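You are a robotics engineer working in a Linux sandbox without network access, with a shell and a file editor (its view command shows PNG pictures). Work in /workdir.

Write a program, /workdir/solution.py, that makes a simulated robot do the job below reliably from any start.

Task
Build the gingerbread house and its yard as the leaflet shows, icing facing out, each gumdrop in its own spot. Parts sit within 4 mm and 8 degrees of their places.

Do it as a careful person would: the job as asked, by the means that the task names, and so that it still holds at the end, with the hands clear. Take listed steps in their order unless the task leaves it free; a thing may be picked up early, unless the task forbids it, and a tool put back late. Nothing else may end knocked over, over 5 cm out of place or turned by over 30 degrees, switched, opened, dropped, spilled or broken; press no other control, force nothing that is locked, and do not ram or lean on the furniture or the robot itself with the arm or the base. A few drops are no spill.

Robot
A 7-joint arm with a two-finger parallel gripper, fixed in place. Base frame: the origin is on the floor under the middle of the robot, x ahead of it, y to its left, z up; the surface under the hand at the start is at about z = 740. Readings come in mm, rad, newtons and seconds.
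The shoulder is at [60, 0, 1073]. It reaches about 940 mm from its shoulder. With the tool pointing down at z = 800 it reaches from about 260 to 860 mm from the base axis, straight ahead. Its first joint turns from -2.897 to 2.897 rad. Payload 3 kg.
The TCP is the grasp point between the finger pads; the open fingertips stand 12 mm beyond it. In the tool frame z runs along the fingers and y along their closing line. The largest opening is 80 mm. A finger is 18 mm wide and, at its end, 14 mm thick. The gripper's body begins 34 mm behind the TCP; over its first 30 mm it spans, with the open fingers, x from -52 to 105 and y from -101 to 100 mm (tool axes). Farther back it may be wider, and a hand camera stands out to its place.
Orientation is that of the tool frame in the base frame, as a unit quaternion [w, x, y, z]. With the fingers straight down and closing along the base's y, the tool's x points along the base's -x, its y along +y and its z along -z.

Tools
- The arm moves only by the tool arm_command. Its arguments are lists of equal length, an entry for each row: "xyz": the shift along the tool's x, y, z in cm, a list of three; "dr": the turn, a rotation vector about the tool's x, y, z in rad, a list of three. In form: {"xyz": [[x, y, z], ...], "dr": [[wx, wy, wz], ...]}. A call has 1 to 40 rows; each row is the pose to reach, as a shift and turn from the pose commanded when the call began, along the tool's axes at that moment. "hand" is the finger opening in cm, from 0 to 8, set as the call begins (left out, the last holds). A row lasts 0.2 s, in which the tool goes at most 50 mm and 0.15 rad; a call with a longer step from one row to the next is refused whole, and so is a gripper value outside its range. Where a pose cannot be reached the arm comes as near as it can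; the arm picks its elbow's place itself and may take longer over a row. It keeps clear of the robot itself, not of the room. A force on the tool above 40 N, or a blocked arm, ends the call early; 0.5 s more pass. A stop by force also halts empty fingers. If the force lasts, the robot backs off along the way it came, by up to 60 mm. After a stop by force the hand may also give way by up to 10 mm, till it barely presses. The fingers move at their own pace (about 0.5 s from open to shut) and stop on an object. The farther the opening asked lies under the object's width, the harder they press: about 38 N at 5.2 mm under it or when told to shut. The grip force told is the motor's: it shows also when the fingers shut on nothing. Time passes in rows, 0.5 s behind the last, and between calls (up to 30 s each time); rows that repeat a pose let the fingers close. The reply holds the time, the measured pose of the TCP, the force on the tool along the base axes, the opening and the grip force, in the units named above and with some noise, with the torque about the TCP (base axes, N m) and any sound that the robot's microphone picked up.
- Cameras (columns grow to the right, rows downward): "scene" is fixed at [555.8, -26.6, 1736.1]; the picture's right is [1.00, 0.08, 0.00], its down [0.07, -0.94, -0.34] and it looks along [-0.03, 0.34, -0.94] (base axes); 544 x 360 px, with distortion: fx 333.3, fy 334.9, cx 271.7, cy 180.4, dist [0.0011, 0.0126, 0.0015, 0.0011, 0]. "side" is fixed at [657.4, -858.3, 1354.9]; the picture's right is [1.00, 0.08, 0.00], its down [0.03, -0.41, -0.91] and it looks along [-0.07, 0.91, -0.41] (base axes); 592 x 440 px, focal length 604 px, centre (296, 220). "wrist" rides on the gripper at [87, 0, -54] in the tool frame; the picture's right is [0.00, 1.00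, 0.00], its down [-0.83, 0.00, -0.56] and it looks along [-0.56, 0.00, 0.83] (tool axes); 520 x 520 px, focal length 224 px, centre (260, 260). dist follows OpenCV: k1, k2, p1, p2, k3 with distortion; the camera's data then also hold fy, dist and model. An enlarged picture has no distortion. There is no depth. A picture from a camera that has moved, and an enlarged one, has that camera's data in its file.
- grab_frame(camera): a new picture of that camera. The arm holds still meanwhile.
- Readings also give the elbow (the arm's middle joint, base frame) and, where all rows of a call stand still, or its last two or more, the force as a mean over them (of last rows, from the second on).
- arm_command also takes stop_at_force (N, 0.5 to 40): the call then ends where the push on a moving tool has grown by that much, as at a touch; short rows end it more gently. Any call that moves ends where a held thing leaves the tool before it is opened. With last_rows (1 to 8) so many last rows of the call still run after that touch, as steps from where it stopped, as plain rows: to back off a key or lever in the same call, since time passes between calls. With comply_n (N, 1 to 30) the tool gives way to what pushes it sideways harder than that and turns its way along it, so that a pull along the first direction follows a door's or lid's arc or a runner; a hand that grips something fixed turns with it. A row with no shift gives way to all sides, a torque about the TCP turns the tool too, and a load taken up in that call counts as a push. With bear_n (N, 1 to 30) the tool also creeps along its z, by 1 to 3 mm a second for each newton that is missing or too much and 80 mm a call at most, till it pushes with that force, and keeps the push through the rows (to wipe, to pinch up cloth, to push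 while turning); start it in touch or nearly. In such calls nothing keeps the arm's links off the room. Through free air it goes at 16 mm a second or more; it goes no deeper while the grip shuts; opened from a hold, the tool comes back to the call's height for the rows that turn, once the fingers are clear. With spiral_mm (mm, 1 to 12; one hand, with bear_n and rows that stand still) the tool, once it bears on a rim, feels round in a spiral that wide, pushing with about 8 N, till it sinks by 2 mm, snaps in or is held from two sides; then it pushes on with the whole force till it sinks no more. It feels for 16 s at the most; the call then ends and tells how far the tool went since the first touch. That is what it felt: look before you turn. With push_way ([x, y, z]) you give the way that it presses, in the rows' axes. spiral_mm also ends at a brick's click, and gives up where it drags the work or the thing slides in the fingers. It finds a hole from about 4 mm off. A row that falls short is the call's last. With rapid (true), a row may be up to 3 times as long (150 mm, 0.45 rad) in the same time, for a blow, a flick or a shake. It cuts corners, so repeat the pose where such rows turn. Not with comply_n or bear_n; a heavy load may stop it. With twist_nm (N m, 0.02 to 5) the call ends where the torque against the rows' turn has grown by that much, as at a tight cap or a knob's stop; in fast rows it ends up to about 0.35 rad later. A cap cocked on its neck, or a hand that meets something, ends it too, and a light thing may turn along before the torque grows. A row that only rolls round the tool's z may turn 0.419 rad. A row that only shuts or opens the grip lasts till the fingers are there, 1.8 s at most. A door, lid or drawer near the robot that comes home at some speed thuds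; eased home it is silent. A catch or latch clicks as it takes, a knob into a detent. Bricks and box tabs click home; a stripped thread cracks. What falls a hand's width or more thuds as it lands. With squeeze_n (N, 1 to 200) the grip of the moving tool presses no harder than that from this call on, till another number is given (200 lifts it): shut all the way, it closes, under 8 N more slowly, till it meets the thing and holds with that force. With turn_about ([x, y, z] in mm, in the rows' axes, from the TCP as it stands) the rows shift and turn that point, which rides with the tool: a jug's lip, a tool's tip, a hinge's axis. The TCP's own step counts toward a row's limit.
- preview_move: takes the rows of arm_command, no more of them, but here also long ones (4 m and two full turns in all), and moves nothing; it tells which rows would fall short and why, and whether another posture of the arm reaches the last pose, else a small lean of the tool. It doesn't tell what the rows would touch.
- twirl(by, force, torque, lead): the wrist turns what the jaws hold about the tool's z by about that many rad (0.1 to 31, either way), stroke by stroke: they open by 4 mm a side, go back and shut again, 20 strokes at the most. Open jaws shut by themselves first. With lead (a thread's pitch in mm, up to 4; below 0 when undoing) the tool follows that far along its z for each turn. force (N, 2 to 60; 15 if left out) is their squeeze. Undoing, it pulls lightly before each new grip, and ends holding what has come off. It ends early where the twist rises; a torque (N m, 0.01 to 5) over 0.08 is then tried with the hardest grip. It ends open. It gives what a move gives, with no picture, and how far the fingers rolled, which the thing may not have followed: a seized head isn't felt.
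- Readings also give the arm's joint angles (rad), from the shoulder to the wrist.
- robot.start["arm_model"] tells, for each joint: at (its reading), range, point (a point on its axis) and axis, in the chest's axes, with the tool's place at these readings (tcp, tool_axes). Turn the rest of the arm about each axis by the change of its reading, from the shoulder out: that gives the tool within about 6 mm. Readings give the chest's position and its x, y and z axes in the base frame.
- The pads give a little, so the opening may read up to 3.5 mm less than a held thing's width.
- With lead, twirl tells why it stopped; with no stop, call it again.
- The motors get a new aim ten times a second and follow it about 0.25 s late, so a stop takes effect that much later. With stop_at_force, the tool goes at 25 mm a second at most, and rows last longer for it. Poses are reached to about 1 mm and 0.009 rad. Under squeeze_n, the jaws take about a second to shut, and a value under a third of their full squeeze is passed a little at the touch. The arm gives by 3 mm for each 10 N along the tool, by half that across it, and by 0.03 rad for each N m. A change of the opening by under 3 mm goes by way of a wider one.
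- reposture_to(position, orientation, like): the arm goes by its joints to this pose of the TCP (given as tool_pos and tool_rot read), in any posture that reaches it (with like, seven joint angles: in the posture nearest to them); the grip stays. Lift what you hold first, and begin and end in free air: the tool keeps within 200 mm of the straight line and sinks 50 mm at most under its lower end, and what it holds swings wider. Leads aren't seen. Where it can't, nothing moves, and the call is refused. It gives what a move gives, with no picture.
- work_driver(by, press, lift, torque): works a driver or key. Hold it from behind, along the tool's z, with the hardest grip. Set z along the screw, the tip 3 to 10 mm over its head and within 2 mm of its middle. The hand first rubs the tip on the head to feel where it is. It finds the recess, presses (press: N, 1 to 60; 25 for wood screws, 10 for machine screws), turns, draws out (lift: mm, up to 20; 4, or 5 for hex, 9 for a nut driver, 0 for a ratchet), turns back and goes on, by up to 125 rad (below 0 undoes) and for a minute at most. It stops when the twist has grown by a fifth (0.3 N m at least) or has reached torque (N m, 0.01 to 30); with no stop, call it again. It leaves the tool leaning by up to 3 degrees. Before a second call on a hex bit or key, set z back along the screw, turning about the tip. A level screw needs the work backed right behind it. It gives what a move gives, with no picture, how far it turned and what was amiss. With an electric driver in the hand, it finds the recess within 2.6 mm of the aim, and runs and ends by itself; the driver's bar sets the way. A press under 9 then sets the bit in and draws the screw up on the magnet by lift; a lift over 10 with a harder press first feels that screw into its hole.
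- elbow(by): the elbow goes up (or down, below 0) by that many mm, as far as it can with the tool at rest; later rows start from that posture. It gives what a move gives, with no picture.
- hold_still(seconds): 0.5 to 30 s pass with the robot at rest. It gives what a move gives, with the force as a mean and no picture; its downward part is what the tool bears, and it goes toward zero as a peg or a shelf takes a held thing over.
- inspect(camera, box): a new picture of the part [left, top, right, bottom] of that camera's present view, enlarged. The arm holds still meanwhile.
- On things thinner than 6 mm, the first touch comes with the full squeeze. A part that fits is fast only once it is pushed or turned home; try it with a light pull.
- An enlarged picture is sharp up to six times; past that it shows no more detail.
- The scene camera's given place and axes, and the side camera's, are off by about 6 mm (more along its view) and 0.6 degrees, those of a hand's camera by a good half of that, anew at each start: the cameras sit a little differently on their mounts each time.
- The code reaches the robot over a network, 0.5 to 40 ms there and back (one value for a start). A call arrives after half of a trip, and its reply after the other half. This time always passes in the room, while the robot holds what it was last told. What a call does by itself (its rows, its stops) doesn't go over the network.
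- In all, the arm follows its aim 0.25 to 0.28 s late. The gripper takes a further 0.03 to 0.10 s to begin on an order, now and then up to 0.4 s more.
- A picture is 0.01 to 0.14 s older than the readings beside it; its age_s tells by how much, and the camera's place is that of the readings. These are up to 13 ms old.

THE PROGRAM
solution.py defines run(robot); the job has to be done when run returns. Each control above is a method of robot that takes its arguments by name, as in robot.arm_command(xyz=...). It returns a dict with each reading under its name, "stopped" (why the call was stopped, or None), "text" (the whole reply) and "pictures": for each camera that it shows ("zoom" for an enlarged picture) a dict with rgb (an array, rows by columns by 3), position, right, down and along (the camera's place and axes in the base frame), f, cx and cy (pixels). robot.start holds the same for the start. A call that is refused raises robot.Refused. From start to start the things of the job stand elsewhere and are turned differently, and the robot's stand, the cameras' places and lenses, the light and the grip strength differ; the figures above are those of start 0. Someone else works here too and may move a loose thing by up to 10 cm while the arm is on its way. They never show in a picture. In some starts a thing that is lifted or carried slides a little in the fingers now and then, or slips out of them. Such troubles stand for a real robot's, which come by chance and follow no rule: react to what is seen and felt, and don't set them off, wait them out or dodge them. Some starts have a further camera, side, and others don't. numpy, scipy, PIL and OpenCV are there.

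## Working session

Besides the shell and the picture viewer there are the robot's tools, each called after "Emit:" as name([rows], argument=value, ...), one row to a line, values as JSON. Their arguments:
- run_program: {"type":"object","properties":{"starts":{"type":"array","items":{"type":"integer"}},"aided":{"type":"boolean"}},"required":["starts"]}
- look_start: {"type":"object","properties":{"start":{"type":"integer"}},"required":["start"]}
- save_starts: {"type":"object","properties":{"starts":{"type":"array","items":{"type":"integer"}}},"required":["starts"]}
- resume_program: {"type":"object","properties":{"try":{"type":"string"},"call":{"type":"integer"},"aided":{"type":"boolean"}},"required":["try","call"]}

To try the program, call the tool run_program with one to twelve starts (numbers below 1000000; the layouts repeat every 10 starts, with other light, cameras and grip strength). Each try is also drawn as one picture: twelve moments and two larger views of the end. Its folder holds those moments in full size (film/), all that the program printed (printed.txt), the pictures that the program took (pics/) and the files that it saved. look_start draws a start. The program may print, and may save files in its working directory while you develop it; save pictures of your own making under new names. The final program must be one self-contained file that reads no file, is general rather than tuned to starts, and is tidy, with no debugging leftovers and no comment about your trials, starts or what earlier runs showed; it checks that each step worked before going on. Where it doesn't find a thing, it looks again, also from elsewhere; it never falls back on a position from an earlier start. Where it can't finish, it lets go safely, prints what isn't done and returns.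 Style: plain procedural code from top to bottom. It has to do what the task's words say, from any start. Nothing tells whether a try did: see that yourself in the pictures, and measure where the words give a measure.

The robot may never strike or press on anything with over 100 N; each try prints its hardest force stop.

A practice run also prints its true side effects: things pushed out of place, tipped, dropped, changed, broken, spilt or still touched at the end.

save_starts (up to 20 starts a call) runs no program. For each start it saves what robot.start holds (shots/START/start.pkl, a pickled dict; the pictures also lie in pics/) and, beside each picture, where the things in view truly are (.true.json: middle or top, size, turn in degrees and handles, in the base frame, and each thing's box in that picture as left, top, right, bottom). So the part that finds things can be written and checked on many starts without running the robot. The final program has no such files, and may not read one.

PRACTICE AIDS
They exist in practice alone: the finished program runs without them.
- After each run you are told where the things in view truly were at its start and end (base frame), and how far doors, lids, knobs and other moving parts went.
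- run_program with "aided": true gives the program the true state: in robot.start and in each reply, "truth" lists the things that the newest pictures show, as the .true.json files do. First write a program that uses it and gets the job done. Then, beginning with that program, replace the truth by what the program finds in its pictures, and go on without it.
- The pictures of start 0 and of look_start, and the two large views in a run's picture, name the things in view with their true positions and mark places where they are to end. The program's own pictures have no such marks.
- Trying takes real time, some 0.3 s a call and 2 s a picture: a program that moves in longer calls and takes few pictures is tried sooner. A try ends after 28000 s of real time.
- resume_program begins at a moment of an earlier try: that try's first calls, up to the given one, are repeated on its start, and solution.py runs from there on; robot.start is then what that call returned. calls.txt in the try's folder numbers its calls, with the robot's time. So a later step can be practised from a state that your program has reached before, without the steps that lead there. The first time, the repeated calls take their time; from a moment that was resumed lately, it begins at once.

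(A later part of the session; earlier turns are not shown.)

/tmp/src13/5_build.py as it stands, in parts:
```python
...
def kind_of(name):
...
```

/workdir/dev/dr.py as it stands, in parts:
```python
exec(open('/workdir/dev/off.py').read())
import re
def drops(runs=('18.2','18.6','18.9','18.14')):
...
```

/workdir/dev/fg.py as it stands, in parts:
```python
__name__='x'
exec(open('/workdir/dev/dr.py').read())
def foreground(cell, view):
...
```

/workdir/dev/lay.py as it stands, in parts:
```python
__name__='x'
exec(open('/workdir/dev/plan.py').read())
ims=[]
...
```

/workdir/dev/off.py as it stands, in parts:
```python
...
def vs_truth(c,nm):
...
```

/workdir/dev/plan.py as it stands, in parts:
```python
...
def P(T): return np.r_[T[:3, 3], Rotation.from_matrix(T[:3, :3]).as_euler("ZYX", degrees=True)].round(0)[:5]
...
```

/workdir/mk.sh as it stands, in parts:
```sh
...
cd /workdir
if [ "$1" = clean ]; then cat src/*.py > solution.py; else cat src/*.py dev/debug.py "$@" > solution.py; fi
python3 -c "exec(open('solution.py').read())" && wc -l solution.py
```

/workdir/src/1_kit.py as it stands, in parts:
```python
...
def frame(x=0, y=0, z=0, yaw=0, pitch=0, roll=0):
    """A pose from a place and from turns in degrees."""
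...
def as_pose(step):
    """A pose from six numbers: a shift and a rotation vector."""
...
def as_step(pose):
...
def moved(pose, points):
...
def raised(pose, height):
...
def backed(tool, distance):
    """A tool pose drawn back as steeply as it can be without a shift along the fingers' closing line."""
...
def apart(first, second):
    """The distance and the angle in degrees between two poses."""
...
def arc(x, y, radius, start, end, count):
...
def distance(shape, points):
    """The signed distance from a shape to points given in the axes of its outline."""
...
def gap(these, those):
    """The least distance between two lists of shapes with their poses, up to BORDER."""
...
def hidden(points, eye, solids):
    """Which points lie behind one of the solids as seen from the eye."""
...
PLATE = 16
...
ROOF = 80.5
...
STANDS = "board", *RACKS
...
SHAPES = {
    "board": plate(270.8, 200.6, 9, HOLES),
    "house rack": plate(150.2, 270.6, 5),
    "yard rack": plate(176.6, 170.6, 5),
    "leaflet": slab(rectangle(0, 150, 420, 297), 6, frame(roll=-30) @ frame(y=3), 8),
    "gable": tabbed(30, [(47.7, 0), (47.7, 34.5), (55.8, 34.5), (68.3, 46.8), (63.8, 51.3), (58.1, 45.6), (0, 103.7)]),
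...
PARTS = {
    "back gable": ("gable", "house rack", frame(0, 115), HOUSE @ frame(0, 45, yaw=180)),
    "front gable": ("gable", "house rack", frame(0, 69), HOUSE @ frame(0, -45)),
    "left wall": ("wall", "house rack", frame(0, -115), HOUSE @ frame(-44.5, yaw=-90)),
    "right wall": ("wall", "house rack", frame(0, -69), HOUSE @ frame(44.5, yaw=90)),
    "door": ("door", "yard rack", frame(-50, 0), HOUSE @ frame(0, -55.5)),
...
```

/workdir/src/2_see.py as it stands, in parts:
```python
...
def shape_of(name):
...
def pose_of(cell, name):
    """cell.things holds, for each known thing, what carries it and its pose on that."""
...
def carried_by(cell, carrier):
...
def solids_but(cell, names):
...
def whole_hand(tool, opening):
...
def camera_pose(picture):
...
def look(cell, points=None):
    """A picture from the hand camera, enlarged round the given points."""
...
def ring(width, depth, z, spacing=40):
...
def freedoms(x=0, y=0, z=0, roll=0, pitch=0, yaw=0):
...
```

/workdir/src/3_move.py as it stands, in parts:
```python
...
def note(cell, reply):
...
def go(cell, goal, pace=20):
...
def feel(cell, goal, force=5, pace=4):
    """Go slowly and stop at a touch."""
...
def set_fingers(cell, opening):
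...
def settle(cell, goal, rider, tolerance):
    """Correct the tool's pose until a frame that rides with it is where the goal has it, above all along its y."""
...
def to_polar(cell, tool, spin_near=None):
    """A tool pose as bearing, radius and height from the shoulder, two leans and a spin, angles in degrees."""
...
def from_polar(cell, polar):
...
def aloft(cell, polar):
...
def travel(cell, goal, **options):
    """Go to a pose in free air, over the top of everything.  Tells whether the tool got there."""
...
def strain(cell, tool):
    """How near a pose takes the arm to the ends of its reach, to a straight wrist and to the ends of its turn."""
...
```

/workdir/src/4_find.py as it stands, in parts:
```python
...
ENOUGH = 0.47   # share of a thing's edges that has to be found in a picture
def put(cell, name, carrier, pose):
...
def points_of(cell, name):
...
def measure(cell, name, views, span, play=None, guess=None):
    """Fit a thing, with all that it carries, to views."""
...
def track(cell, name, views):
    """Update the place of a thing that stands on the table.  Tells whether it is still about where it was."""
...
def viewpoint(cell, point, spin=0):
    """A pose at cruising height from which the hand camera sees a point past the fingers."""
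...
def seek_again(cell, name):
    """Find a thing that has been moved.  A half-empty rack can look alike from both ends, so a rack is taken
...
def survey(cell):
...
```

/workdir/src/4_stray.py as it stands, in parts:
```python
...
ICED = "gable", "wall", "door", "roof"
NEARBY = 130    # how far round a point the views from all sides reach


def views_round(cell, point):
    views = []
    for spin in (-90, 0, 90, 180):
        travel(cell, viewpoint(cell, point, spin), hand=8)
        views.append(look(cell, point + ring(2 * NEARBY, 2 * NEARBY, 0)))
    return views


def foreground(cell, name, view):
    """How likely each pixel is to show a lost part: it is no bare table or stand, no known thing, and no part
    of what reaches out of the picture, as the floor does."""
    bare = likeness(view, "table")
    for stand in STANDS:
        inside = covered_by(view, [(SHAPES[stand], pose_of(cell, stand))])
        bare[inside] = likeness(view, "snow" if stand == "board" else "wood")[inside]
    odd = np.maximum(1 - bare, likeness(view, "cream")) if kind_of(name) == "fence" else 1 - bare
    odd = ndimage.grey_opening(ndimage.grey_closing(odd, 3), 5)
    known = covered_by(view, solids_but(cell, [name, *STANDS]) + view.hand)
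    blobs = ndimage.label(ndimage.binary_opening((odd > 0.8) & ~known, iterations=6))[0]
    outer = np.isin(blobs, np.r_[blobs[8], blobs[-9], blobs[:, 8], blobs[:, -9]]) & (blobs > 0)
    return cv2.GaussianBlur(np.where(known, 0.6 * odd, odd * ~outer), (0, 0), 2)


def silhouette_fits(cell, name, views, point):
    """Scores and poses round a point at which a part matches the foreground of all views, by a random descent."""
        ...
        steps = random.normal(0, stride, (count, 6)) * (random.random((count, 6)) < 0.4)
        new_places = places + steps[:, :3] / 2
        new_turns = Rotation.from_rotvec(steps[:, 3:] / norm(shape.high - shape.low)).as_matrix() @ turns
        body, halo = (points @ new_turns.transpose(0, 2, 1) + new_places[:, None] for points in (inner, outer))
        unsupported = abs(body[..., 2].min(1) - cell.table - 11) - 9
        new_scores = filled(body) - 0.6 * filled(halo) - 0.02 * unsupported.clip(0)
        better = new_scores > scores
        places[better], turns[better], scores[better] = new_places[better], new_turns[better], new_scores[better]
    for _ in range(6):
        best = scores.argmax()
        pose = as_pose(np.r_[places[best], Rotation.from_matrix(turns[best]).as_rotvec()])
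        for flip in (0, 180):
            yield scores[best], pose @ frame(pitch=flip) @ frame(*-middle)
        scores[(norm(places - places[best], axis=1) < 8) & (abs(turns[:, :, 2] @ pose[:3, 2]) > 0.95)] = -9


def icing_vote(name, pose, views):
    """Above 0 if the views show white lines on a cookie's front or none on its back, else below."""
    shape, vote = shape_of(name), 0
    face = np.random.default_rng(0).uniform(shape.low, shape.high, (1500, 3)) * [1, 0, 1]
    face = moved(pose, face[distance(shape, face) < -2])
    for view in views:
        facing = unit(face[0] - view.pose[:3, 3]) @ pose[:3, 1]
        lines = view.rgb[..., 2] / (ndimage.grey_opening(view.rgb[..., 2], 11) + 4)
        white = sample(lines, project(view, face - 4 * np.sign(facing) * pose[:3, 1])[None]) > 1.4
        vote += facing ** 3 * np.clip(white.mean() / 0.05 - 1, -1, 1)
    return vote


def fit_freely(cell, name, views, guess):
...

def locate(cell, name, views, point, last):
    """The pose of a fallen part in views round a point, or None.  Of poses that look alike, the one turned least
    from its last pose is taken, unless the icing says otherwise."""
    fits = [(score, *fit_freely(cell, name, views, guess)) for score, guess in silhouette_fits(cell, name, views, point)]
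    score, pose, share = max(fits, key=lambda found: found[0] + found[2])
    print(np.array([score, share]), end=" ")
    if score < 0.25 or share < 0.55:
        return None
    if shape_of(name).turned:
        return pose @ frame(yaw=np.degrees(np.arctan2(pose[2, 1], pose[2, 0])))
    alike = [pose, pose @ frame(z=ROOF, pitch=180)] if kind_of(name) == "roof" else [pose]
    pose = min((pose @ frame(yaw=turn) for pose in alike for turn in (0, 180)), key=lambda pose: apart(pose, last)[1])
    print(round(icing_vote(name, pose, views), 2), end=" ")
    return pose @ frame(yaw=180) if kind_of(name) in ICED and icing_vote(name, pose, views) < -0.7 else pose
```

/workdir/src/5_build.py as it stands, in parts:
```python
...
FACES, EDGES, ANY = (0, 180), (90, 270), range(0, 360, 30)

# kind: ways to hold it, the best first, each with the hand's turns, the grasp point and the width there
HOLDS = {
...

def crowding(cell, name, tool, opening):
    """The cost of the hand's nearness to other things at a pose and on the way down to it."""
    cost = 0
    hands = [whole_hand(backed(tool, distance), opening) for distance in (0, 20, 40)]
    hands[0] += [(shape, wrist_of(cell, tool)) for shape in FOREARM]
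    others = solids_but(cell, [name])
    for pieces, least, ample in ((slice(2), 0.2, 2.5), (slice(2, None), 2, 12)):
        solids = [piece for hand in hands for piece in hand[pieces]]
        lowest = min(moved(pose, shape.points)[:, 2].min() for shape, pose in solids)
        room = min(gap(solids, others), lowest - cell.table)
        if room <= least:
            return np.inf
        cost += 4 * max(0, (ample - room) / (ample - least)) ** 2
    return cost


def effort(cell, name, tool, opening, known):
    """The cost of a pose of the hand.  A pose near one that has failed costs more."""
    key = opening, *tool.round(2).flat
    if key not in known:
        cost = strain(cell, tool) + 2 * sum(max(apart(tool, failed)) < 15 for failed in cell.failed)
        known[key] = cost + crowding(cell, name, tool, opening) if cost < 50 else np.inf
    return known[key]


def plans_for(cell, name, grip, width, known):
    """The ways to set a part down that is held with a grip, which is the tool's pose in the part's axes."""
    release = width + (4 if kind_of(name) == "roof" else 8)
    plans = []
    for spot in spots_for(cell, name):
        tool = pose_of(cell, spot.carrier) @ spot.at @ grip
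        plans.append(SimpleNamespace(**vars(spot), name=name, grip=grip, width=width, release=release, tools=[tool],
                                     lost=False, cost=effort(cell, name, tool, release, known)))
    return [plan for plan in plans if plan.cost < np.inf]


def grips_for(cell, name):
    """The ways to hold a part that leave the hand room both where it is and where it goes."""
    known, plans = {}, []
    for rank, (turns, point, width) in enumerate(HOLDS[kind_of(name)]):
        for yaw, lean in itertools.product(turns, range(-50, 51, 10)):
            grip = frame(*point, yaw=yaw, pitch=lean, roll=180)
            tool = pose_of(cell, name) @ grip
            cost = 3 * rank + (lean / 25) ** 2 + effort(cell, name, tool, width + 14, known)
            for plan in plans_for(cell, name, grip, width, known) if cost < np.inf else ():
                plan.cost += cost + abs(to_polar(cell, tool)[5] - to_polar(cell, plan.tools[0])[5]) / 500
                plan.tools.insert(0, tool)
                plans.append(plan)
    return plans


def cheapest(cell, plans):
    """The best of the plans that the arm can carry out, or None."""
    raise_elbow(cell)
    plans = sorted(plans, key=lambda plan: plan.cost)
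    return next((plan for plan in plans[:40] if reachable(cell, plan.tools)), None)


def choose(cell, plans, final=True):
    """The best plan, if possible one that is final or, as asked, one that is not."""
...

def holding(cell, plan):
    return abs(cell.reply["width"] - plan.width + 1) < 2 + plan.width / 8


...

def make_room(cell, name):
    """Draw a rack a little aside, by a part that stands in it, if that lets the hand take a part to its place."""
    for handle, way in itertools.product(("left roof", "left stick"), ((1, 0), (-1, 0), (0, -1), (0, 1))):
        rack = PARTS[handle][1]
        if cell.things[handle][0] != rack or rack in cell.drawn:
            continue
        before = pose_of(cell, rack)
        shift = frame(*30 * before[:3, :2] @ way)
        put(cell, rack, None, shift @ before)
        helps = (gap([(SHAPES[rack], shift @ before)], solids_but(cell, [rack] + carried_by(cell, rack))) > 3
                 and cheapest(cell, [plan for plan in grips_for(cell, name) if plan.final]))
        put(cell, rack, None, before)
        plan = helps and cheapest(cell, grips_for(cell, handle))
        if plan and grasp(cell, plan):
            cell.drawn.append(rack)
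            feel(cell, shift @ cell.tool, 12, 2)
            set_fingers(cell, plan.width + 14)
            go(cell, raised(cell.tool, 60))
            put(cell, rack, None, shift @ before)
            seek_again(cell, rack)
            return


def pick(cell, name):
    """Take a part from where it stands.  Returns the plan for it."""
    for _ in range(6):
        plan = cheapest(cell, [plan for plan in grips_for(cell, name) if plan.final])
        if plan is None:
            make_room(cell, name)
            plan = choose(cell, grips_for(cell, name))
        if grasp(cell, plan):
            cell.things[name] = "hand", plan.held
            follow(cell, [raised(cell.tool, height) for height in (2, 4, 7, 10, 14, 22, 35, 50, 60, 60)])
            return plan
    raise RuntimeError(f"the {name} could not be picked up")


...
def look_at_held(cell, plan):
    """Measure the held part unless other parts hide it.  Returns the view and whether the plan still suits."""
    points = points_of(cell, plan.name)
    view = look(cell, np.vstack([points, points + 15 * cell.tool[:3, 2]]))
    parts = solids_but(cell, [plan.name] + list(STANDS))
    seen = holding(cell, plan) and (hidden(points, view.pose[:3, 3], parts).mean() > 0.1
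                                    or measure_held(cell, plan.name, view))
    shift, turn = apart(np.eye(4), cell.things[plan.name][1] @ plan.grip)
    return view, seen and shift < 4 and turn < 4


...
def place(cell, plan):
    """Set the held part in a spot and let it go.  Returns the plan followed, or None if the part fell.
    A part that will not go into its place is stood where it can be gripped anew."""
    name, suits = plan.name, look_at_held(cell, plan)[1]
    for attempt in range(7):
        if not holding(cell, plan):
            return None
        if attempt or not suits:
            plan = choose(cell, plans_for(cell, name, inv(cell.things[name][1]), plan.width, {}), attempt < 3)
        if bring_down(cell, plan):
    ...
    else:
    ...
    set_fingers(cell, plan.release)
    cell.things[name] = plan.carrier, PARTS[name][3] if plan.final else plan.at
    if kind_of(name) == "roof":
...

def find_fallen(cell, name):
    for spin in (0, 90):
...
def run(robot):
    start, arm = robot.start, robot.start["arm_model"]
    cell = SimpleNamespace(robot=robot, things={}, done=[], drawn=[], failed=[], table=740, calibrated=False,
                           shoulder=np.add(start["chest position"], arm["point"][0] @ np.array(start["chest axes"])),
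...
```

```bash
cd /workdir && python3 - <<'E'
def sub(f,a,b):
    s=open(f).read(); assert s.count(a)==1,(f,a,s.count(a)); open(f,'w').write(s.replace(a,b))
def between(f,a,b,new):
    s=open(f).read(); i=s.index(a); j=s.index(b,i) if b else len(s); open(f,'w').write(s[:i]+new+s[j:])
f='src/4_stray.py'
between(f,"def views_round","def foreground",'''def views_round(cell, point, reach):
    views = []
    for spin in (-90, 0, 90, 180):
        travel(cell, viewpoint(cell, point, spin))
        views.append(look(cell, point + ring(2 * reach, 2 * reach, 0)))
    return views


''')
sub(f,"NEARBY = 130    # how far round a point the views from all sides reach","NEARBY = 130    # how far round a point a part is sought at a time")
between(f,"    for _ in range(6):\n        best = scores","def icing_vote",'''    while scores.max() > 0.25:
        best = scores.argmax()
        pose = as_pose(np.r_[places[best], Rotation.from_matrix(turns[best]).as_rotvec()])
        for flip in (0, 180):
            yield scores[best], pose @ frame(pitch=flip) @ frame(*-middle)
        scores[(norm(places - places[best], axis=1) < 10) & (abs(turns[:, :, 2] @ pose[:3, 2]) > 0.95)] = 0


''')
between(f,"def locate",None,'''def overlaps(cell, name, pose):
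    """Whether a part at a pose would lie inside other things."""
    points = shape_of(name).points
    core = moved(pose, points * [0.5 if shape_of(name).turned else 0.9, 0, 0.9] + [0, 0, 0.1 * points[:, 2].mean()])
    return any(np.mean(distance(shape, moved(inv(other @ shape.at), core)) < -1) > 0.15
               for shape, other in solids_but(cell, [name]))


def locate(cell, name, views, point, likely):
    """The pose of a lost part in views round a point, or None.  Of poses that look alike, the one turned least
    from the first of the likely poses is taken, unless the icing says otherwise."""
    found = (pair for pair in silhouette_fits(cell, name, views, point) if not overlaps(cell, name, pair[1]))
    best, merit = None, 0
    for score, guess in list(itertools.islice(found, 16)) + [(0.5, pose) for pose in likely]:
        pose, share = fit_freely(cell, name, views, guess)
        if share > 0.55 and score + share > merit and not overlaps(cell, name, pose):
            best, merit = pose, score + share
    if best is None:
        return None
    if shape_of(name).turned:
        return best @ frame(yaw=np.degrees(np.arctan2(best[2, 1], best[2, 0])))
    alike = [best, best @ frame(z=ROOF, pitch=180)] if kind_of(name) == "roof" else [best]
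    alike += [pose @ frame(yaw=180) for pose in alike]
    best = min(alike, key=lambda pose: apart(pose, likely[0])[1])
    return best @ frame(yaw=180) if kind_of(name) in ICED and icing_vote(name, best, views) < -0.7 else best


def misplacement(name, pose, place):
    """How far a part at a pose stands out of the room that it would fill at a place."""
    return distance(shape_of(name), moved(inv(place) @ pose, shape_of(name).points)).max()


def find_stray(cell, name):
    """Find a part that is not where it should be, first there and then farther off.  Tells whether it turns out
    to sit in its place on the board."""
    _, rack, slot, place = PARTS[name]
    last = pose_of(cell, name)
    del cell.things[name]
    for x, y in [(0, 0)] + arc(0, 0, 1.7 * NEARBY, 0, 315, 8):
        point = np.array([last[0, 3] + x, last[1, 3] + y, cell.table + PLATE])
        views = views_round(cell, point, NEARBY)
        for stand in STANDS:
            if norm(pose_of(cell, stand)[:3, 3] - point) < 1.2 * NEARBY and not track(cell, stand, views):
                seek_again(cell, stand)
        pose = locate(cell, name, views, point, [last] + ([pose_of(cell, rack) @ slot] if rack else []))
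        if pose is None:
            continue
        if misplacement(name, pose, pose_of(cell, "board") @ place) < 2.5:
            cell.things[name] = "board", place
            return True
        put(cell, name, None, pose)
        cell.strays.add(name)
        return False
    raise RuntimeError(f"the {name} is lost")
''')
f='src/5_build.py'
between(f,"# kind: ways to hold it","def crowding",'''# kind: ways to hold it, the best first, each with the grasp point, the hand's turns there and the width
HOLDS = {
    "gable": [(frame(z=80), FACES, 7)],
    "wall": [(frame(z=43), FACES, 7)],
    "door": [(frame(0, y, 20), EDGES, 30) for y in (-7, -9)],
    "gumdrop": [(frame(z=z), ANY, 18.5) for z in (19.5, 21.5)],
    "roof": [(frame(z=ROOF - 4), FACES, 7)],
    "chimney": [(frame(z=32), FACES, 22), (frame(z=30), EDGES, 32)],
    "forked tree": [(frame(z=48), FACES, 7)],
    "pointed tree": [(frame(x, 0, z), FACES, 7) for x, z in ((0, 78), (0, 80), (5, 80), (-5, 80))],
    "stick": [(frame(z=38), ANY, 10)],
    "fence": [(frame(z=19), FACES, 7), (frame(z=17), EDGES, 60)],
}
# kind: further ways to hold it when it has fallen
STRAY_HOLDS = {
    "gable": [(frame(z=92), FACES, 7)] + [(frame(65.5 * side, 0, 48.5, pitch=45 * side), EDGES, 6.5) for side in (1, -1)],
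    "wall": [(frame(x, 0, 45), FACES, 7) for x in (32, -32)] + [(frame(x, 0, 22, pitch=90), EDGES, 63) for x in (0, 15, -15)],
    "door": [(frame(z=23), EDGES, 30), (frame(z=34), FACES, 7)],
    "roof": [(frame(x, 0, ROOF - 4), FACES, 7) for x in (52, -52)],
    "forked tree": [(frame(z=36.5), EDGES, 47)],
    "pointed tree": [(frame(z=36.5), EDGES, 47), (frame(z=64), EDGES, 29)],
    "stick": [(frame(z=z), FACES, 10) for z in (2, 20)],
}
# kind: the turns about its upright axis under which it looks the same
SAME = {"gumdrop": ANY, "stick": ANY, "chimney": FACES, "fence": FACES, "forked tree": FACES, "pointed tree": FACES}
CLEARING = frame(95, -55)   # a stretch of the board that stays empty


def rest_for(name):
    _, rack, slot, _ = PARTS[name]
    return (rack, slot) if rack else ("board", CLEARING)


def spots_for(cell, name):
    """Where a part may be let go: at its place, or else where it can stand to be gripped anew.  Each spot has
    a rank, a carrier, the part's pose as it is let go and its pose afterward."""
    kind, _, _, place = PARTS[name]
    carrier, rest = rest_for(name)
    alike = [frame(yaw=turn) for turn in SAME.get(kind, (0,))]
    if kind == "stick" and name in cell.strays:
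        alike += [pose @ frame(z=40, pitch=180) for pose in alike]
    spots = [(0, "board", place @ pose, place) for pose in alike]
    if kind == "roof" and "roof" in map(kind_of, cell.done):
        # The second roof is let go steeper than it will lie, to leave room for a finger at the ridge.
        spots = [(0, "board", place @ frame(0, 3.5, 1.5, roll=15) @ frame(y=-3.5), place)]
    if cell.things[name][0] != carrier or name in cell.strays:
        rests = [rest] if kind in SAME else [rest, rest @ frame(yaw=180)]
        spots += [(1, carrier, rest @ pose, rest) for rest in rests for pose in alike]
    if cell.things[name][0] != carrier and name in cell.strays and kind == "wall":
        # A wall that lay flat is held by its top and its tab, so it first stands on its side in a gable's slot.
        on_side = [rest_for("back gable")[1] @ frame(z=30.8, yaw=yaw, pitch=pitch) @ frame(z=-26.8)
                   for yaw in FACES for pitch in (90, -90)]
        spots += [(2, carrier, pose, pose) for pose in on_side]
    return [SimpleNamespace(rank=rank, final=rank == 0, carrier=carrier, at=at, after=after)
            for rank, carrier, at, after in spots]


''')
sub(f,"""    key = opening, *tool.round(2).flat
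    if key not in known:""","""    key = opening, *tool.round(2).flat
    if tool[2, 2] > -0.5:
        return np.inf
    if key not in known:""")
sub(f,"cost=effort(cell, name, tool, release, known)))","cost=20 * spot.rank + effort(cell, name, tool, release, known)))")
between(f,"def grips_for","def cheapest",'''def grips_on(cell, name):
    """Cost, grip and width of each way to hold a part.  One that has fallen may be held from any side, and with
    no more than the lower corners of the pads, so that the fingers clear what it lies on."""
    kind, pose = kind_of(name), pose_of(cell, name)
    holds, leans, shallows = HOLDS[kind], range(-50, 51, 10), (0,)
    if name in cell.strays:
        holds, leans, shallows = holds + STRAY_HOLDS.get(kind, []), range(-180, 180, 10), (0, 0.5, 0.72, 0.84)
    for rank, (point, turns, width) in enumerate(holds):
        for yaw, lean, shallow in itertools.product(turns, leans, shallows):
            grip = point @ frame(yaw=yaw, pitch=lean, roll=180)
            slant, _, down = (pose @ grip)[2, :3]
            grip = grip @ frame(np.copysign(9.25, slant) * shallow, 0, -12 * shallow)
            if down < -0.5 and (name not in cell.strays or gap(whole_hand(grip, width + 4), [(SHAPES[kind], np.eye(4))]) > 0):
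                yield 3 * min(rank, 2) + 6 * shallow + (np.arccos(min(-down, 1)) / 0.44) ** 2, grip, width


def grips_for(cell, name):
    """The plans for a part that leave the hand room both where it is and where it goes."""
    known, plans = {}, []
    for cost, grip, width in grips_on(cell, name):
        tool = pose_of(cell, name) @ grip
        cost += effort(cell, name, tool, width + 14, known)
        for plan in plans_for(cell, name, grip, width, known) if cost < np.inf else ():
            plan.cost += cost + abs(to_polar(cell, tool)[5] - to_polar(cell, plan.tools[0])[5]) / 500
            plan.tools.insert(0, tool)
            plans.append(plan)
    return plans


''')
between(f,"def holding","def make_room",'''def holding(cell):
    return cell.reply["width"] > 2.5


def grasp(cell, plan):
    """Close the fingers on a part.  Tells whether they hold it; if not, its place is measured anew."""
    name = plan.name
    stand = cell.things[name][0] or name
    if not travel(cell, backed(plan.tools[0], 60), hand=(plan.width + 14) / 10):
        cell.failed.append(plan.tools[0])
        return False
    if name not in cell.strays and not track(cell, stand, [look(cell, points_of(cell, stand))]):
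        seek_again(cell, stand)
        return False
    goal = pose_of(cell, name) @ plan.grip
    go(cell, backed(goal, 42))
    feel(cell, goal)
    if apart(cell.tool, goal)[0] < 3.5:
        settle(cell, goal, np.eye(4), 0.7)
        x, _, z, _, pitch, _ = as_step(inv(cell.tool) @ goal)
        plan.held = as_pose([x, 0, z, 0, pitch, 0]) @ inv(plan.grip)
        set_fingers(cell, 0)
        if abs(cell.reply["width"] - plan.width + 1) < 2 + plan.width / 8:
            return True
        set_fingers(cell, plan.width + 14)
    go(cell, backed(cell.tool, 60))
    cell.failed.append(goal)
    find_stray(cell, name)
    return False


''')
sub(f,"seen = holding(cell, plan) and (hidden(points, view.pose[:3, 3], parts).mean() > 0.1\n                                    or","seen = holding(cell) and (hidden(points, view.pose[:3, 3], parts).mean() > 0.1\n                              or")
s=open(f).read().replace("holding(cell, plan)","holding(cell)");open(f,'w').write(s)
sub(f,'''        plan = cheapest(cell, [plan for plan in grips_for(cell, name) if plan.final])
        if plan is None:
            make_room(cell, name)
            plan = choose(cell, grips_for(cell, name))
''','''        plans = grips_for(cell, name)
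        plan = cheapest(cell, [plan for plan in plans if plan.final])
        if plan is None and name not in cell.strays and make_room(cell, name):
            continue
        plan = plan or choose(cell, plans, final=False)
''')
sub(f,'''        if plan and grasp(cell, plan):
            cell.drawn.append(rack)''','''        if not plan:
            continue
        if grasp(cell, plan):
            cell.drawn.append(rack)''')
sub(f,'''            seek_again(cell, rack)
            return
''','''            seek_again(cell, rack)
        return True
    return False
''')
sub(f,'''if that lets the hand take a part to its place."""''','''if that lets the hand take a part to its place.
    Tells whether there was such a way."""''')
between(f,"    cell.things[name] = plan.carrier, PARTS[name][3] if plan.final",None,'''    cell.things[name] = plan.carrier, plan.after
    if plan.rank < 2:
        cell.strays.discard(name)
    if kind_of(name) == "roof":
        go(cell, cell.tool @ frame(z=-30), 3)
    go(cell, backed(cell.tool, 50), 10)
    return plan


def let_go(cell):
    """Lower what the hand still holds onto its resting place, let go of it at the touch, and rise."""
    for name in carried_by(cell, "hand") if holding(cell) else ():
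        carrier, rest = rest_for(name)
        goal = min((pose_of(cell, carrier) @ rest @ frame(yaw=turn) @ inv(cell.things[name][1]) for turn in FACES),
                   key=lambda tool: strain(cell, tool))
        if goal[2, 2] > -0.5:
            goal = frame(*goal[:3, 3] - cell.tool[:3, 3]) @ cell.tool
        travel(cell, raised(goal, 130))
        feel(cell, goal)
        set_fingers(cell, min(cell.reply["width"] + 10, 80))
        go(cell, backed(cell.tool, 50), 10)
    go(cell, from_polar(cell, aloft(cell, to_polar(cell, cell.tool))))


# ---------------------------------------------------------------- the job

def stands_right(cell, name, views):
    pose, share = measure(cell, name, views, freedoms(2, 2, roll=3), freedoms(1, 1, 0.5, 2, 1, 1))
    shift, turn = apart(pose_of(cell, name), pose)
    return share > ENOUGH and shift < 4 and turn < 8


def verify(cell, name):
    """Look, if need be from several sides, whether a part stands where it was let go."""
    carrier = cell.things[name][0]
    for spin in (None, 0, 90, 180, -90):
        if spin is not None:
            travel(cell, viewpoint(cell, pose_of(cell, name)[:3, 3], spin))
        views = [look(cell, points_of(cell, carrier))]
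        if track(cell, carrier, views) and stands_right(cell, name, views):
            return True
    return False


def install(cell, name):
    for _ in range(8):
        plan = place(cell, pick(cell, name))
        in_place = plan.final if plan and verify(cell, name) else find_stray(cell, name)
        if in_place:
            cell.done.append(name)
            return
    raise RuntimeError(f"the {name} could not be set in its place")


def build_order(cell):
    """The leaflet's order.  Of the two roofs, the one nearer the robot comes first."""
    order, robot = list(PARTS), moved(inv(pose_of(cell, "board")), cell.shoulder)
    first = order.index("left roof")
    order[first:first + 2] = sorted(order[first:first + 2], key=lambda name: norm(PARTS[name][3][:3, 3] - robot))
    return order


def look_over(cell):
    """Check the finished work from all sides and put right what has shifted.  The roofs hide the walls."""
    views = views_round(cell, pose_of(cell, "board")[:3, 3], 150)
    if not track(cell, "board", views):
        seek_again(cell, "board")
        views = views_round(cell, pose_of(cell, "board")[:3, 3], 150)
    for name in [name for name in cell.done if kind_of(name) != "wall" and not stands_right(cell, name, views)]:
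        cell.done.remove(name)
        if find_stray(cell, name):
            cell.done.append(name)
        else:
            install(cell, name)


def run(robot):
    start, arm = robot.start, robot.start["arm_model"]
    cell = SimpleNamespace(robot=robot, things={}, strays=set(), done=[], drawn=[], failed=[], table=740,
                           calibrated=False, easy_spin=-np.degrees(np.mean(arm["range"][6])),
                           shoulder=np.add(start["chest position"], arm["point"][0] @ np.array(start["chest axes"])))
    note(cell, start)
    cell.mount = inv(cell.tool) @ camera_pose(start["pictures"]["wrist"])
    cell.ahead = to_polar(cell, cell.tool)[0]
    try:
        survey(cell)
        for name in build_order(cell):
            install(cell, name)
        look_over(cell)
    except (RuntimeError, robot.Refused) as trouble:
        with contextlib.suppress(robot.Refused):
            let_go(cell)
        print(f"Stopped: {trouble}.  Not in place: {', '.join(name for name in PARTS if name not in cell.done)}.")
    else:
        print("The house and its yard are built.")
''')
sub('dev/off.py',"failed=[],","failed=[],strays=set(),")
sub('dev/debug.py',"find_fallen","find_stray locate look_over")
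s=open('sm.py').read().replace('find_fallen','find_stray');open('sm.py','w').write(s)
E
cat > dev/st.py <<'E'
__name__='x'
exec(open('/workdir/dev/dr.py').read())
exec(open('/workdir/dev/plan.py').read())
last=None
for r,nm,p,c,V in drops(sys.argv[1:]):
    if r!=last: found={};last=r
    c.things.update(found)
    pose=locate(c,nm,V,p,[pose_of(c,PARTS[nm][1])@PARTS[nm][2] if PARTS[nm][1] else np.eye(4)])
    if pose is None: print(r,nm,None);continue
    found[nm]=c.things[nm]=None,pose;c.strays.add(nm)
    for o in list(PARTS)[:list(PARTS).index(nm)]: c.things[o]='board',PARTS[o][3];c.done.append(o)
    t=time.time();L=grips_for(c,nm)
    try: q=choose(c,L);q=f'rank {q.rank} cost {q.cost:.0f} {P(q.grip)} w {q.width}'
    except RuntimeError: q='NONE'
    print(r,nm,round(norm(vs_truth(c,nm)[0]),1),'tilt',round(np.degrees(np.arccos(pose[2,2]))),len(L),q,round(time.time()-t),flush=True)
E
export OMP_NUM_THREADS=1; python3 dev/st.py 18.2 18.9 > /tmp/a & python3 dev/st.py 18.6 18.14; wait; cat /tmp/a
```

```text
18.6 front gable None
18.6 right wall 0.8 tilt 49 38 rank 0 cost 42 [ 8.  0. 53.  0.  0.] w 7 5
18.6 door 1.2 tilt 180 0 NONE 3
18.6 right stick 0.1 tilt 89 50 rank 0 cost 8 [ 13.  -0.  36. 180. -60.] w 10 6
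18.14 right roof 0.9 tilt 0 724 rank 0 cost 0 [  0.   0.  76.   0. -10.] w 7 10
18.14 back gable None
18.14 left stick 0.6 tilt 89 44 rank 0 cost 13 [ 13.  -0.  18. 180. -60.] w 10 6
18.14 door 1.8 tilt 167 0 NONE 3
18.14 pointed tree 0.5 tilt 104 0 NONE 1
18.2 back gable None
18.2 left wall 0.9 tilt 111 0 NONE 1
18.2 left fence None
18.2 pointed tree 0.3 tilt 91 0 NONE 0
18.9 left roof 1.3 tilt 0 588 rank 0 cost 0 [ 0.  0. 76.  0.  0.] w 7 9
18.9 left wall 0.8 tilt 110 0 NONE 1
18.9 forked tree 0.7 tilt 110 0 NONE 1
18.9 right fence None
18.9 red gumdrop 0.9 tilt 0 6655 rank 0 cost 0 [   0.    0.   20. -150.    0.] w 18.5 37
18.9 back gable 0.2 tilt 0 705 rank 0 cost 0 [ 0.  0. 80.  0.  0.] w 7 10
```

```bash
cd /workdir && ls && wc -l src/*.py && cat mk.sh && cat src/1_kit.py
```

```text
ck.py
dev
lg.py
mk.sh
mont.py
pics
runs
shots
show.py
slides.py
sm.py
solution.py
src
start0
v
  267 src/1_kit.py
  300 src/2_see.py
  155 src/3_move.py
  132 src/4_find.py
  139 src/4_stray.py
  446 src/5_build.py
 1439 total
#!/bin/sh
# mk.sh [clean | extra files...]
cd /workdir
if [ "$1" = clean ]; then cat src/*.py > solution.py; else cat src/*.py dev/debug.py "$@" > solution.py; fi
python3 -c "exec(open('solution.py').read())" && wc -l solution.py
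"""Build the gingerbread house and its yard.

The kit is described by the outlines of its parts.  Things are found by colour, then measured by fitting
their outlines to the edges in the hand camera's pictures.  Lengths are in mm, poses are 4 x 4 matrices.
"""
import contextlib
import itertools
from types import SimpleNamespace

import cv2
import numpy as np
from numpy.linalg import inv, norm
from scipy import ndimage
from scipy.optimize import least_squares
from scipy.spatial.transform import Rotation


# ---------------------------------------------------------------- poses

def frame(x=0, y=0, z=0, yaw=0, pitch=0, roll=0):
    """A pose from a place and from turns in degrees."""
    pose = np.eye(4)
    pose[:3, :3] = Rotation.from_euler("ZYX", [yaw, pitch, roll], degrees=True).as_matrix()
    pose[:3, 3] = x, y, z
    return pose


def as_pose(step):
    """A pose from six numbers: a shift and a rotation vector."""
    pose = np.eye(4)
    pose[:3, :3] = Rotation.from_rotvec(step[3:]).as_matrix()
    pose[:3, 3] = step[:3]
    return pose


def as_step(pose):
    return np.r_[pose[:3, 3], Rotation.from_matrix(pose[:3, :3]).as_rotvec()]


def moved(pose, points):
    return np.asarray(points, float) @ pose[:3, :3].T + pose[:3, 3]


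def raised(pose, height):
    return frame(z=height) @ pose


def backed(tool, distance):
    """A tool pose drawn back as steeply as it can be without a shift along the fingers' closing line."""
    return frame(*distance * unit([0, 0, 1] - tool[2, 1] * tool[:3, 1])) @ tool


def upright(pose):
    return frame(*pose[:3, 3], yaw=np.degrees(np.arctan2(pose[1, 0], pose[0, 0])))


def unit(vectors):
    return vectors / (norm(vectors, axis=-1, keepdims=True) + 1e-12)


def apart(first, second):
    """The distance and the angle in degrees between two poses."""
    step = as_step(inv(first) @ second)
    return norm(step[:3]), np.degrees(norm(step[3:]))


# ---------------------------------------------------------------- shapes

CELL = 0.5      # grid of a shape's distance map
BORDER = 15     # how far that map reaches beyond the outline
BEVEL = 0.6     # radius of the parts' edges


def mirrored(half):
    return list(half) + [(-x, z) for x, z in reversed(half) if x > 0]


def arc(x, y, radius, start, end, count):
    angles = np.radians(np.linspace(start, end, count))
    return [(round(x + radius * np.cos(a), 6), y + radius * np.sin(a)) for a in angles]


def rectangle(x, y, width, height):
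    return [(x + a * width / 2, y + b * height / 2) for a, b in ((1, -1), (1, 1), (-1, 1), (-1, -1))]


def circle(x, y, diameter):
    return arc(x, y, diameter / 2, 0, 342, 20)


def rounded(width, height, radius):
    corners = rectangle(0, 0, width - 2 * radius, height - 2 * radius)
    return [p for k, (x, y) in enumerate(corners) for p in arc(x, y, radius, 90 * k - 90, 90 * k, 4)]


def spaced(start, end, spacing):
    count = max(1, int(round(norm(end - start) / spacing)))
    return start + (end - start) * ((np.arange(count) + 0.5) / count)[:, None]


def sides(outline):
    """Start, end, direction and outward normal of each side of an anticlockwise outline in x and z."""
    corners = np.insert(np.array(outline, float), 1, 0, axis=1)
    ends = np.roll(corners, -1, axis=0)
    ways = unit(ends - corners)
    return list(zip(corners, ends, ways, np.cross([0, 1, 0], ways)))


def solid(outline, thickness, turned, at):
    corners = np.array(outline, float)
    low, high = corners.min(0), corners.max(0)
    inside = np.zeros(((high - low + 2 * BORDER) / CELL + 1).astype(int)[::-1], np.uint8)
    cv2.fillPoly(inside, [np.round((corners - low + BORDER) / CELL).astype(np.int32)], 1)
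    field = ndimage.distance_transform_edt(1 - inside) - ndimage.distance_transform_edt(inside) + inside
    return SimpleNamespace(field=field.T * CELL, turned=turned, at=at, edges=None,
                           low=np.insert(low, 1, -thickness / 2), high=np.insert(high, 1, thickness / 2))


def slab(outline, thickness=6.75, at=np.eye(4), spacing=2.5, holes=()):
    """An outline in x and z with a thickness along y.  An edge sample is a point, a direction and two normals."""
    shape = solid(outline, thickness, False, at)
    back = np.array([0, 1.0, 0])
    rims, edges = sides(outline), []
    for k, (start, end, way, out) in enumerate(rims):
        for face in (back, -back):
            edges += [(p + face * thickness / 2, way, out, face) for p in spaced(start, end, spacing)]
        before = rims[k - 1][3]
        if before @ way < -0.4:
            across = back * (thickness / 2 - 1)
            edges += [(p, back, out, before) for p in spaced(start - across, start + across, spacing / 3)]
    for hole in holes:
        for start, end, way, _ in sides(hole):
            edges += [(p - back * thickness / 2, way, -back, -back) for p in spaced(start, end, 3)]
    shape.edges = np.array(edges) @ at[:3, :3].T
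    shape.edges[:, 0] += at[:3, 3]
    shape.points = shape.edges[:, 0]
    return shape


def lathed(profile):
    """A convex profile of radii and heights, turned about z."""
    shape = solid(mirrored(profile), 2 * max(r for r, _ in profile), True, np.eye(4))
    shape.points = np.array([(x, y, z) for r, z in profile for x, y in arc(0, 0, r, 0, 350, 36)])
    return shape


def plate(width, depth, radius, holes=()):
    """A board that lies on the table, with its origin in the middle of its top."""
    return slab(rounded(width, depth, radius), PLATE, frame(z=-PLATE / 2, roll=-90), 5, holes)


def tabbed(half_tab, half_outline):
    return slab(mirrored([(half_tab - 1.2, -TAB), (half_tab, 1.2 - TAB), (half_tab, 0)] + half_outline))


def distance(shape, points):
    """The signed distance from a shape to points given in the axes of its outline."""
    x, y, z = np.moveaxis(points, -1, 0)
    flat = np.stack([np.hypot(x, y) if shape.turned else x, z], -1)
    cells = (flat - shape.low[::2] + BORDER) / CELL
    kept = np.clip(cells, 0, np.array(shape.field.shape) - 1)
    index = np.round(kept).astype(int)
    beside = shape.field[index[..., 0], index[..., 1]] + norm(cells - kept, axis=-1) * CELL
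    if shape.turned:
        return beside
    before = abs(y) - shape.high[1]
    return np.where((beside > 0) & (before > 0), np.hypot(beside, before), np.maximum(beside, before))


def gap(these, those):
    """The least distance between two lists of shapes with their poses, up to BORDER."""
    least = BORDER
    for first, second in ((these, those), (those, these)):
        points = np.vstack([moved(pose, shape.points) for shape, pose in first])
        for shape, pose in second:
            local = moved(inv(pose @ shape.at), points)
            near = ((local > shape.low - BORDER) & (local < shape.high + BORDER)).all(1)
            least = distance(shape, local[near]).min(initial=least)
    return least


def hidden(points, eye, solids):
    """Which points lie behind one of the solids as seen from the eye."""
    covered = np.zeros(len(points), bool)
    for shape, pose in solids:
        inward = inv(pose @ shape.at)
        start = moved(inward, points)
        ray = moved(inward, eye) - start + 1e-9
        crossings = np.sort([(shape.low - start) / ray, (shape.high - start) / ray], axis=0)
        enter, leave = crossings[0].max(1).clip(0), crossings[1].min(1).clip(max=1)
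        hit = (enter < leave) & ~covered
        if hit.any():
            along = np.linspace(enter[hit], leave[hit], 30)[..., None]
            covered[hit] = distance(shape, start[hit] + along * ray[hit]).min(0) < -0.6
    return covered


# ---------------------------------------------------------------- the kit and the leaflet's plan
# A part stands upright along its z with its icing toward -y.  Its origin is at the shoulder over its tab,
# or at its foot if it has no tab.

PLATE = 16
TAB = 9.6
RIDGE = 104
ROOF = 80.5
HOUSE = frame(-30, 35)
RACKS = "house rack", "yard rack"
STANDS = "board", *RACKS
SPOTS = {"purple": 75, "green": 34, "yellow": -7, "red": -48}

HOLES = ([rectangle(-30, y, 60.4, 7.4) for y in (80, -10)] + [rectangle(x, 35, 7.4, 52.4) for x in (-74.5, 14.5)]
         + [rectangle(x, -86, 40.4, 7.4) for x in (-85, 25)] + [circle(x, -47, 10.5) for x in (-61, 1)]
         + [rectangle(-30, -20.5, 20.4, 7.4), rectangle(88, 0, 36.4, 7.4)]
         + [circle(-118, y, 21) for y in SPOTS.values()])

BRANCHES = [(29.7, 0), (16.3, 35.9), (23.8, 35.9), (9.7, 63.5)]

SHAPES = {
    "board": plate(270.8, 200.6, 9, HOLES),
    "house rack": plate(150.2, 270.6, 5),
    "yard rack": plate(176.6, 170.6, 5),
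    "leaflet": slab(rectangle(0, 150, 420, 297), 6, frame(roll=-30) @ frame(y=3), 8),
    "gable": tabbed(30, [(47.7, 0), (47.7, 34.5), (55.8, 34.5), (68.3, 46.8), (63.8, 51.3), (58.1, 45.6), (0, 103.7)]),
    "wall": tabbed(26, [(40.8, 0), (40.8, 53.6)]),
    "door": tabbed(10, [(14.7, 0)] + arc(0, 27.8, 14.7, 0, 90, 9)),
    "fence": tabbed(20, [(29.8, 0), (29.8, 21.6), (22.5, 30), (15, 21), (7.5, 30), (0, 21)]),
    "forked tree": tabbed(18, BRANCHES + [(5.2, 63.5), (4.1, 62), (4.1, 35.4)]),
    "pointed tree": slab(mirrored([(4.1, 36.3), (4.1, 1.5), (5.2, 0)] + BRANCHES + [(14.8, 63.5), (0, 87.7)])),
    "roof": slab(rectangle(0, ROOF / 2, 117.5, ROOF)),
    "chimney": slab(mirrored([(0, 13.5), (13.2, 0), (15.8, 0), (15.8, 40.6)]), 21.7),
    "stick": lathed([(3.8, -10)] + [(5, z) for z in np.linspace(-8.8, 48.8, 12)] + [(3.8, 50)]),
    "gumdrop": lathed([(8.6, 0), (9.7, 1.1), (9.4, 7), (8.9, 13), (7.7, 17), (5.2, 19.8), (2.5, 20.8), (0.3, 21)]),
}


def roof_place(yaw):
    return HOUSE @ frame(z=RIDGE, yaw=yaw, roll=-45) @ frame(0, -3.5, -ROOF - 1)


# name: kind, the rack that holds it, its place in that rack, its place on the board
PARTS = {
    "back gable": ("gable", "house rack", frame(0, 115), HOUSE @ frame(0, 45, yaw=180)),
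    "front gable": ("gable", "house rack", frame(0, 69), HOUSE @ frame(0, -45)),
    "left wall": ("wall", "house rack", frame(0, -115), HOUSE @ frame(-44.5, yaw=-90)),
    "right wall": ("wall", "house rack", frame(0, -69), HOUSE @ frame(44.5, yaw=90)),
    "door": ("door", "yard rack", frame(-50, 0), HOUSE @ frame(0, -55.5)),
    **{f"{colour} gumdrop": ("gumdrop", None, None, frame(-118, y, -5)) for colour, y in SPOTS.items()},
    "left roof": ("roof", "house rack", frame(0, 23, -10), roof_place(-90)),
    "right roof": ("roof", "house rack", frame(0, -23, -10), roof_place(90)),
    "chimney": ("chimney", None, None, HOUSE @ frame(z=101)),
    "forked tree": ("forked tree", "yard rack", frame(-45, 60), frame(88, 0)),
    "pointed tree": ("pointed tree", "yard rack", frame(45, 60, -10), frame(88, 0, yaw=-90)),
    "left stick": ("stick", "yard rack", frame(5, 0), frame(-61, -47)),
    "right stick": ("stick", "yard rack", frame(55, 0), frame(1, -47)),
    "left fence": ("fence", "yard rack", frame(-45, -60), frame(-85, -86)),
    "right fence": ("fence", "yard rack", frame(45, -60), frame(25, -86)),
}

# The hand, in the tool's axes.
FINGER = slab([(0, 12), (0, -6), (9, -6), (18, -22), (12, -23), (12, -34), (27, -34), (27, -23), (14.3, -5),
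               (14.3, 12)], 18.5, frame(yaw=90))
PALM = slab(mirrored([(32, -100), (21, -42), (18, -34)]), 202, spacing=5)
FITTINGS = [slab(rectangle(-41, -67, 22, 35), 32),
            slab([(84, -79), (105, -66), (90, -48), (70, -62), (74, -69), (25, -87), (25, -96)], 24),
            lathed([(55, z) for z in range(-270, -99, 17)])]
# The forearm, in axes at the wrist: x toward the elbow and z along the wrist's hinge.
FOREARM = [lathed([(60, z) for z in range(-55, 116, 17)] + [(45, 130)]), slab(rectangle(130, 80, 200, 80), 80, spacing=8)]
```

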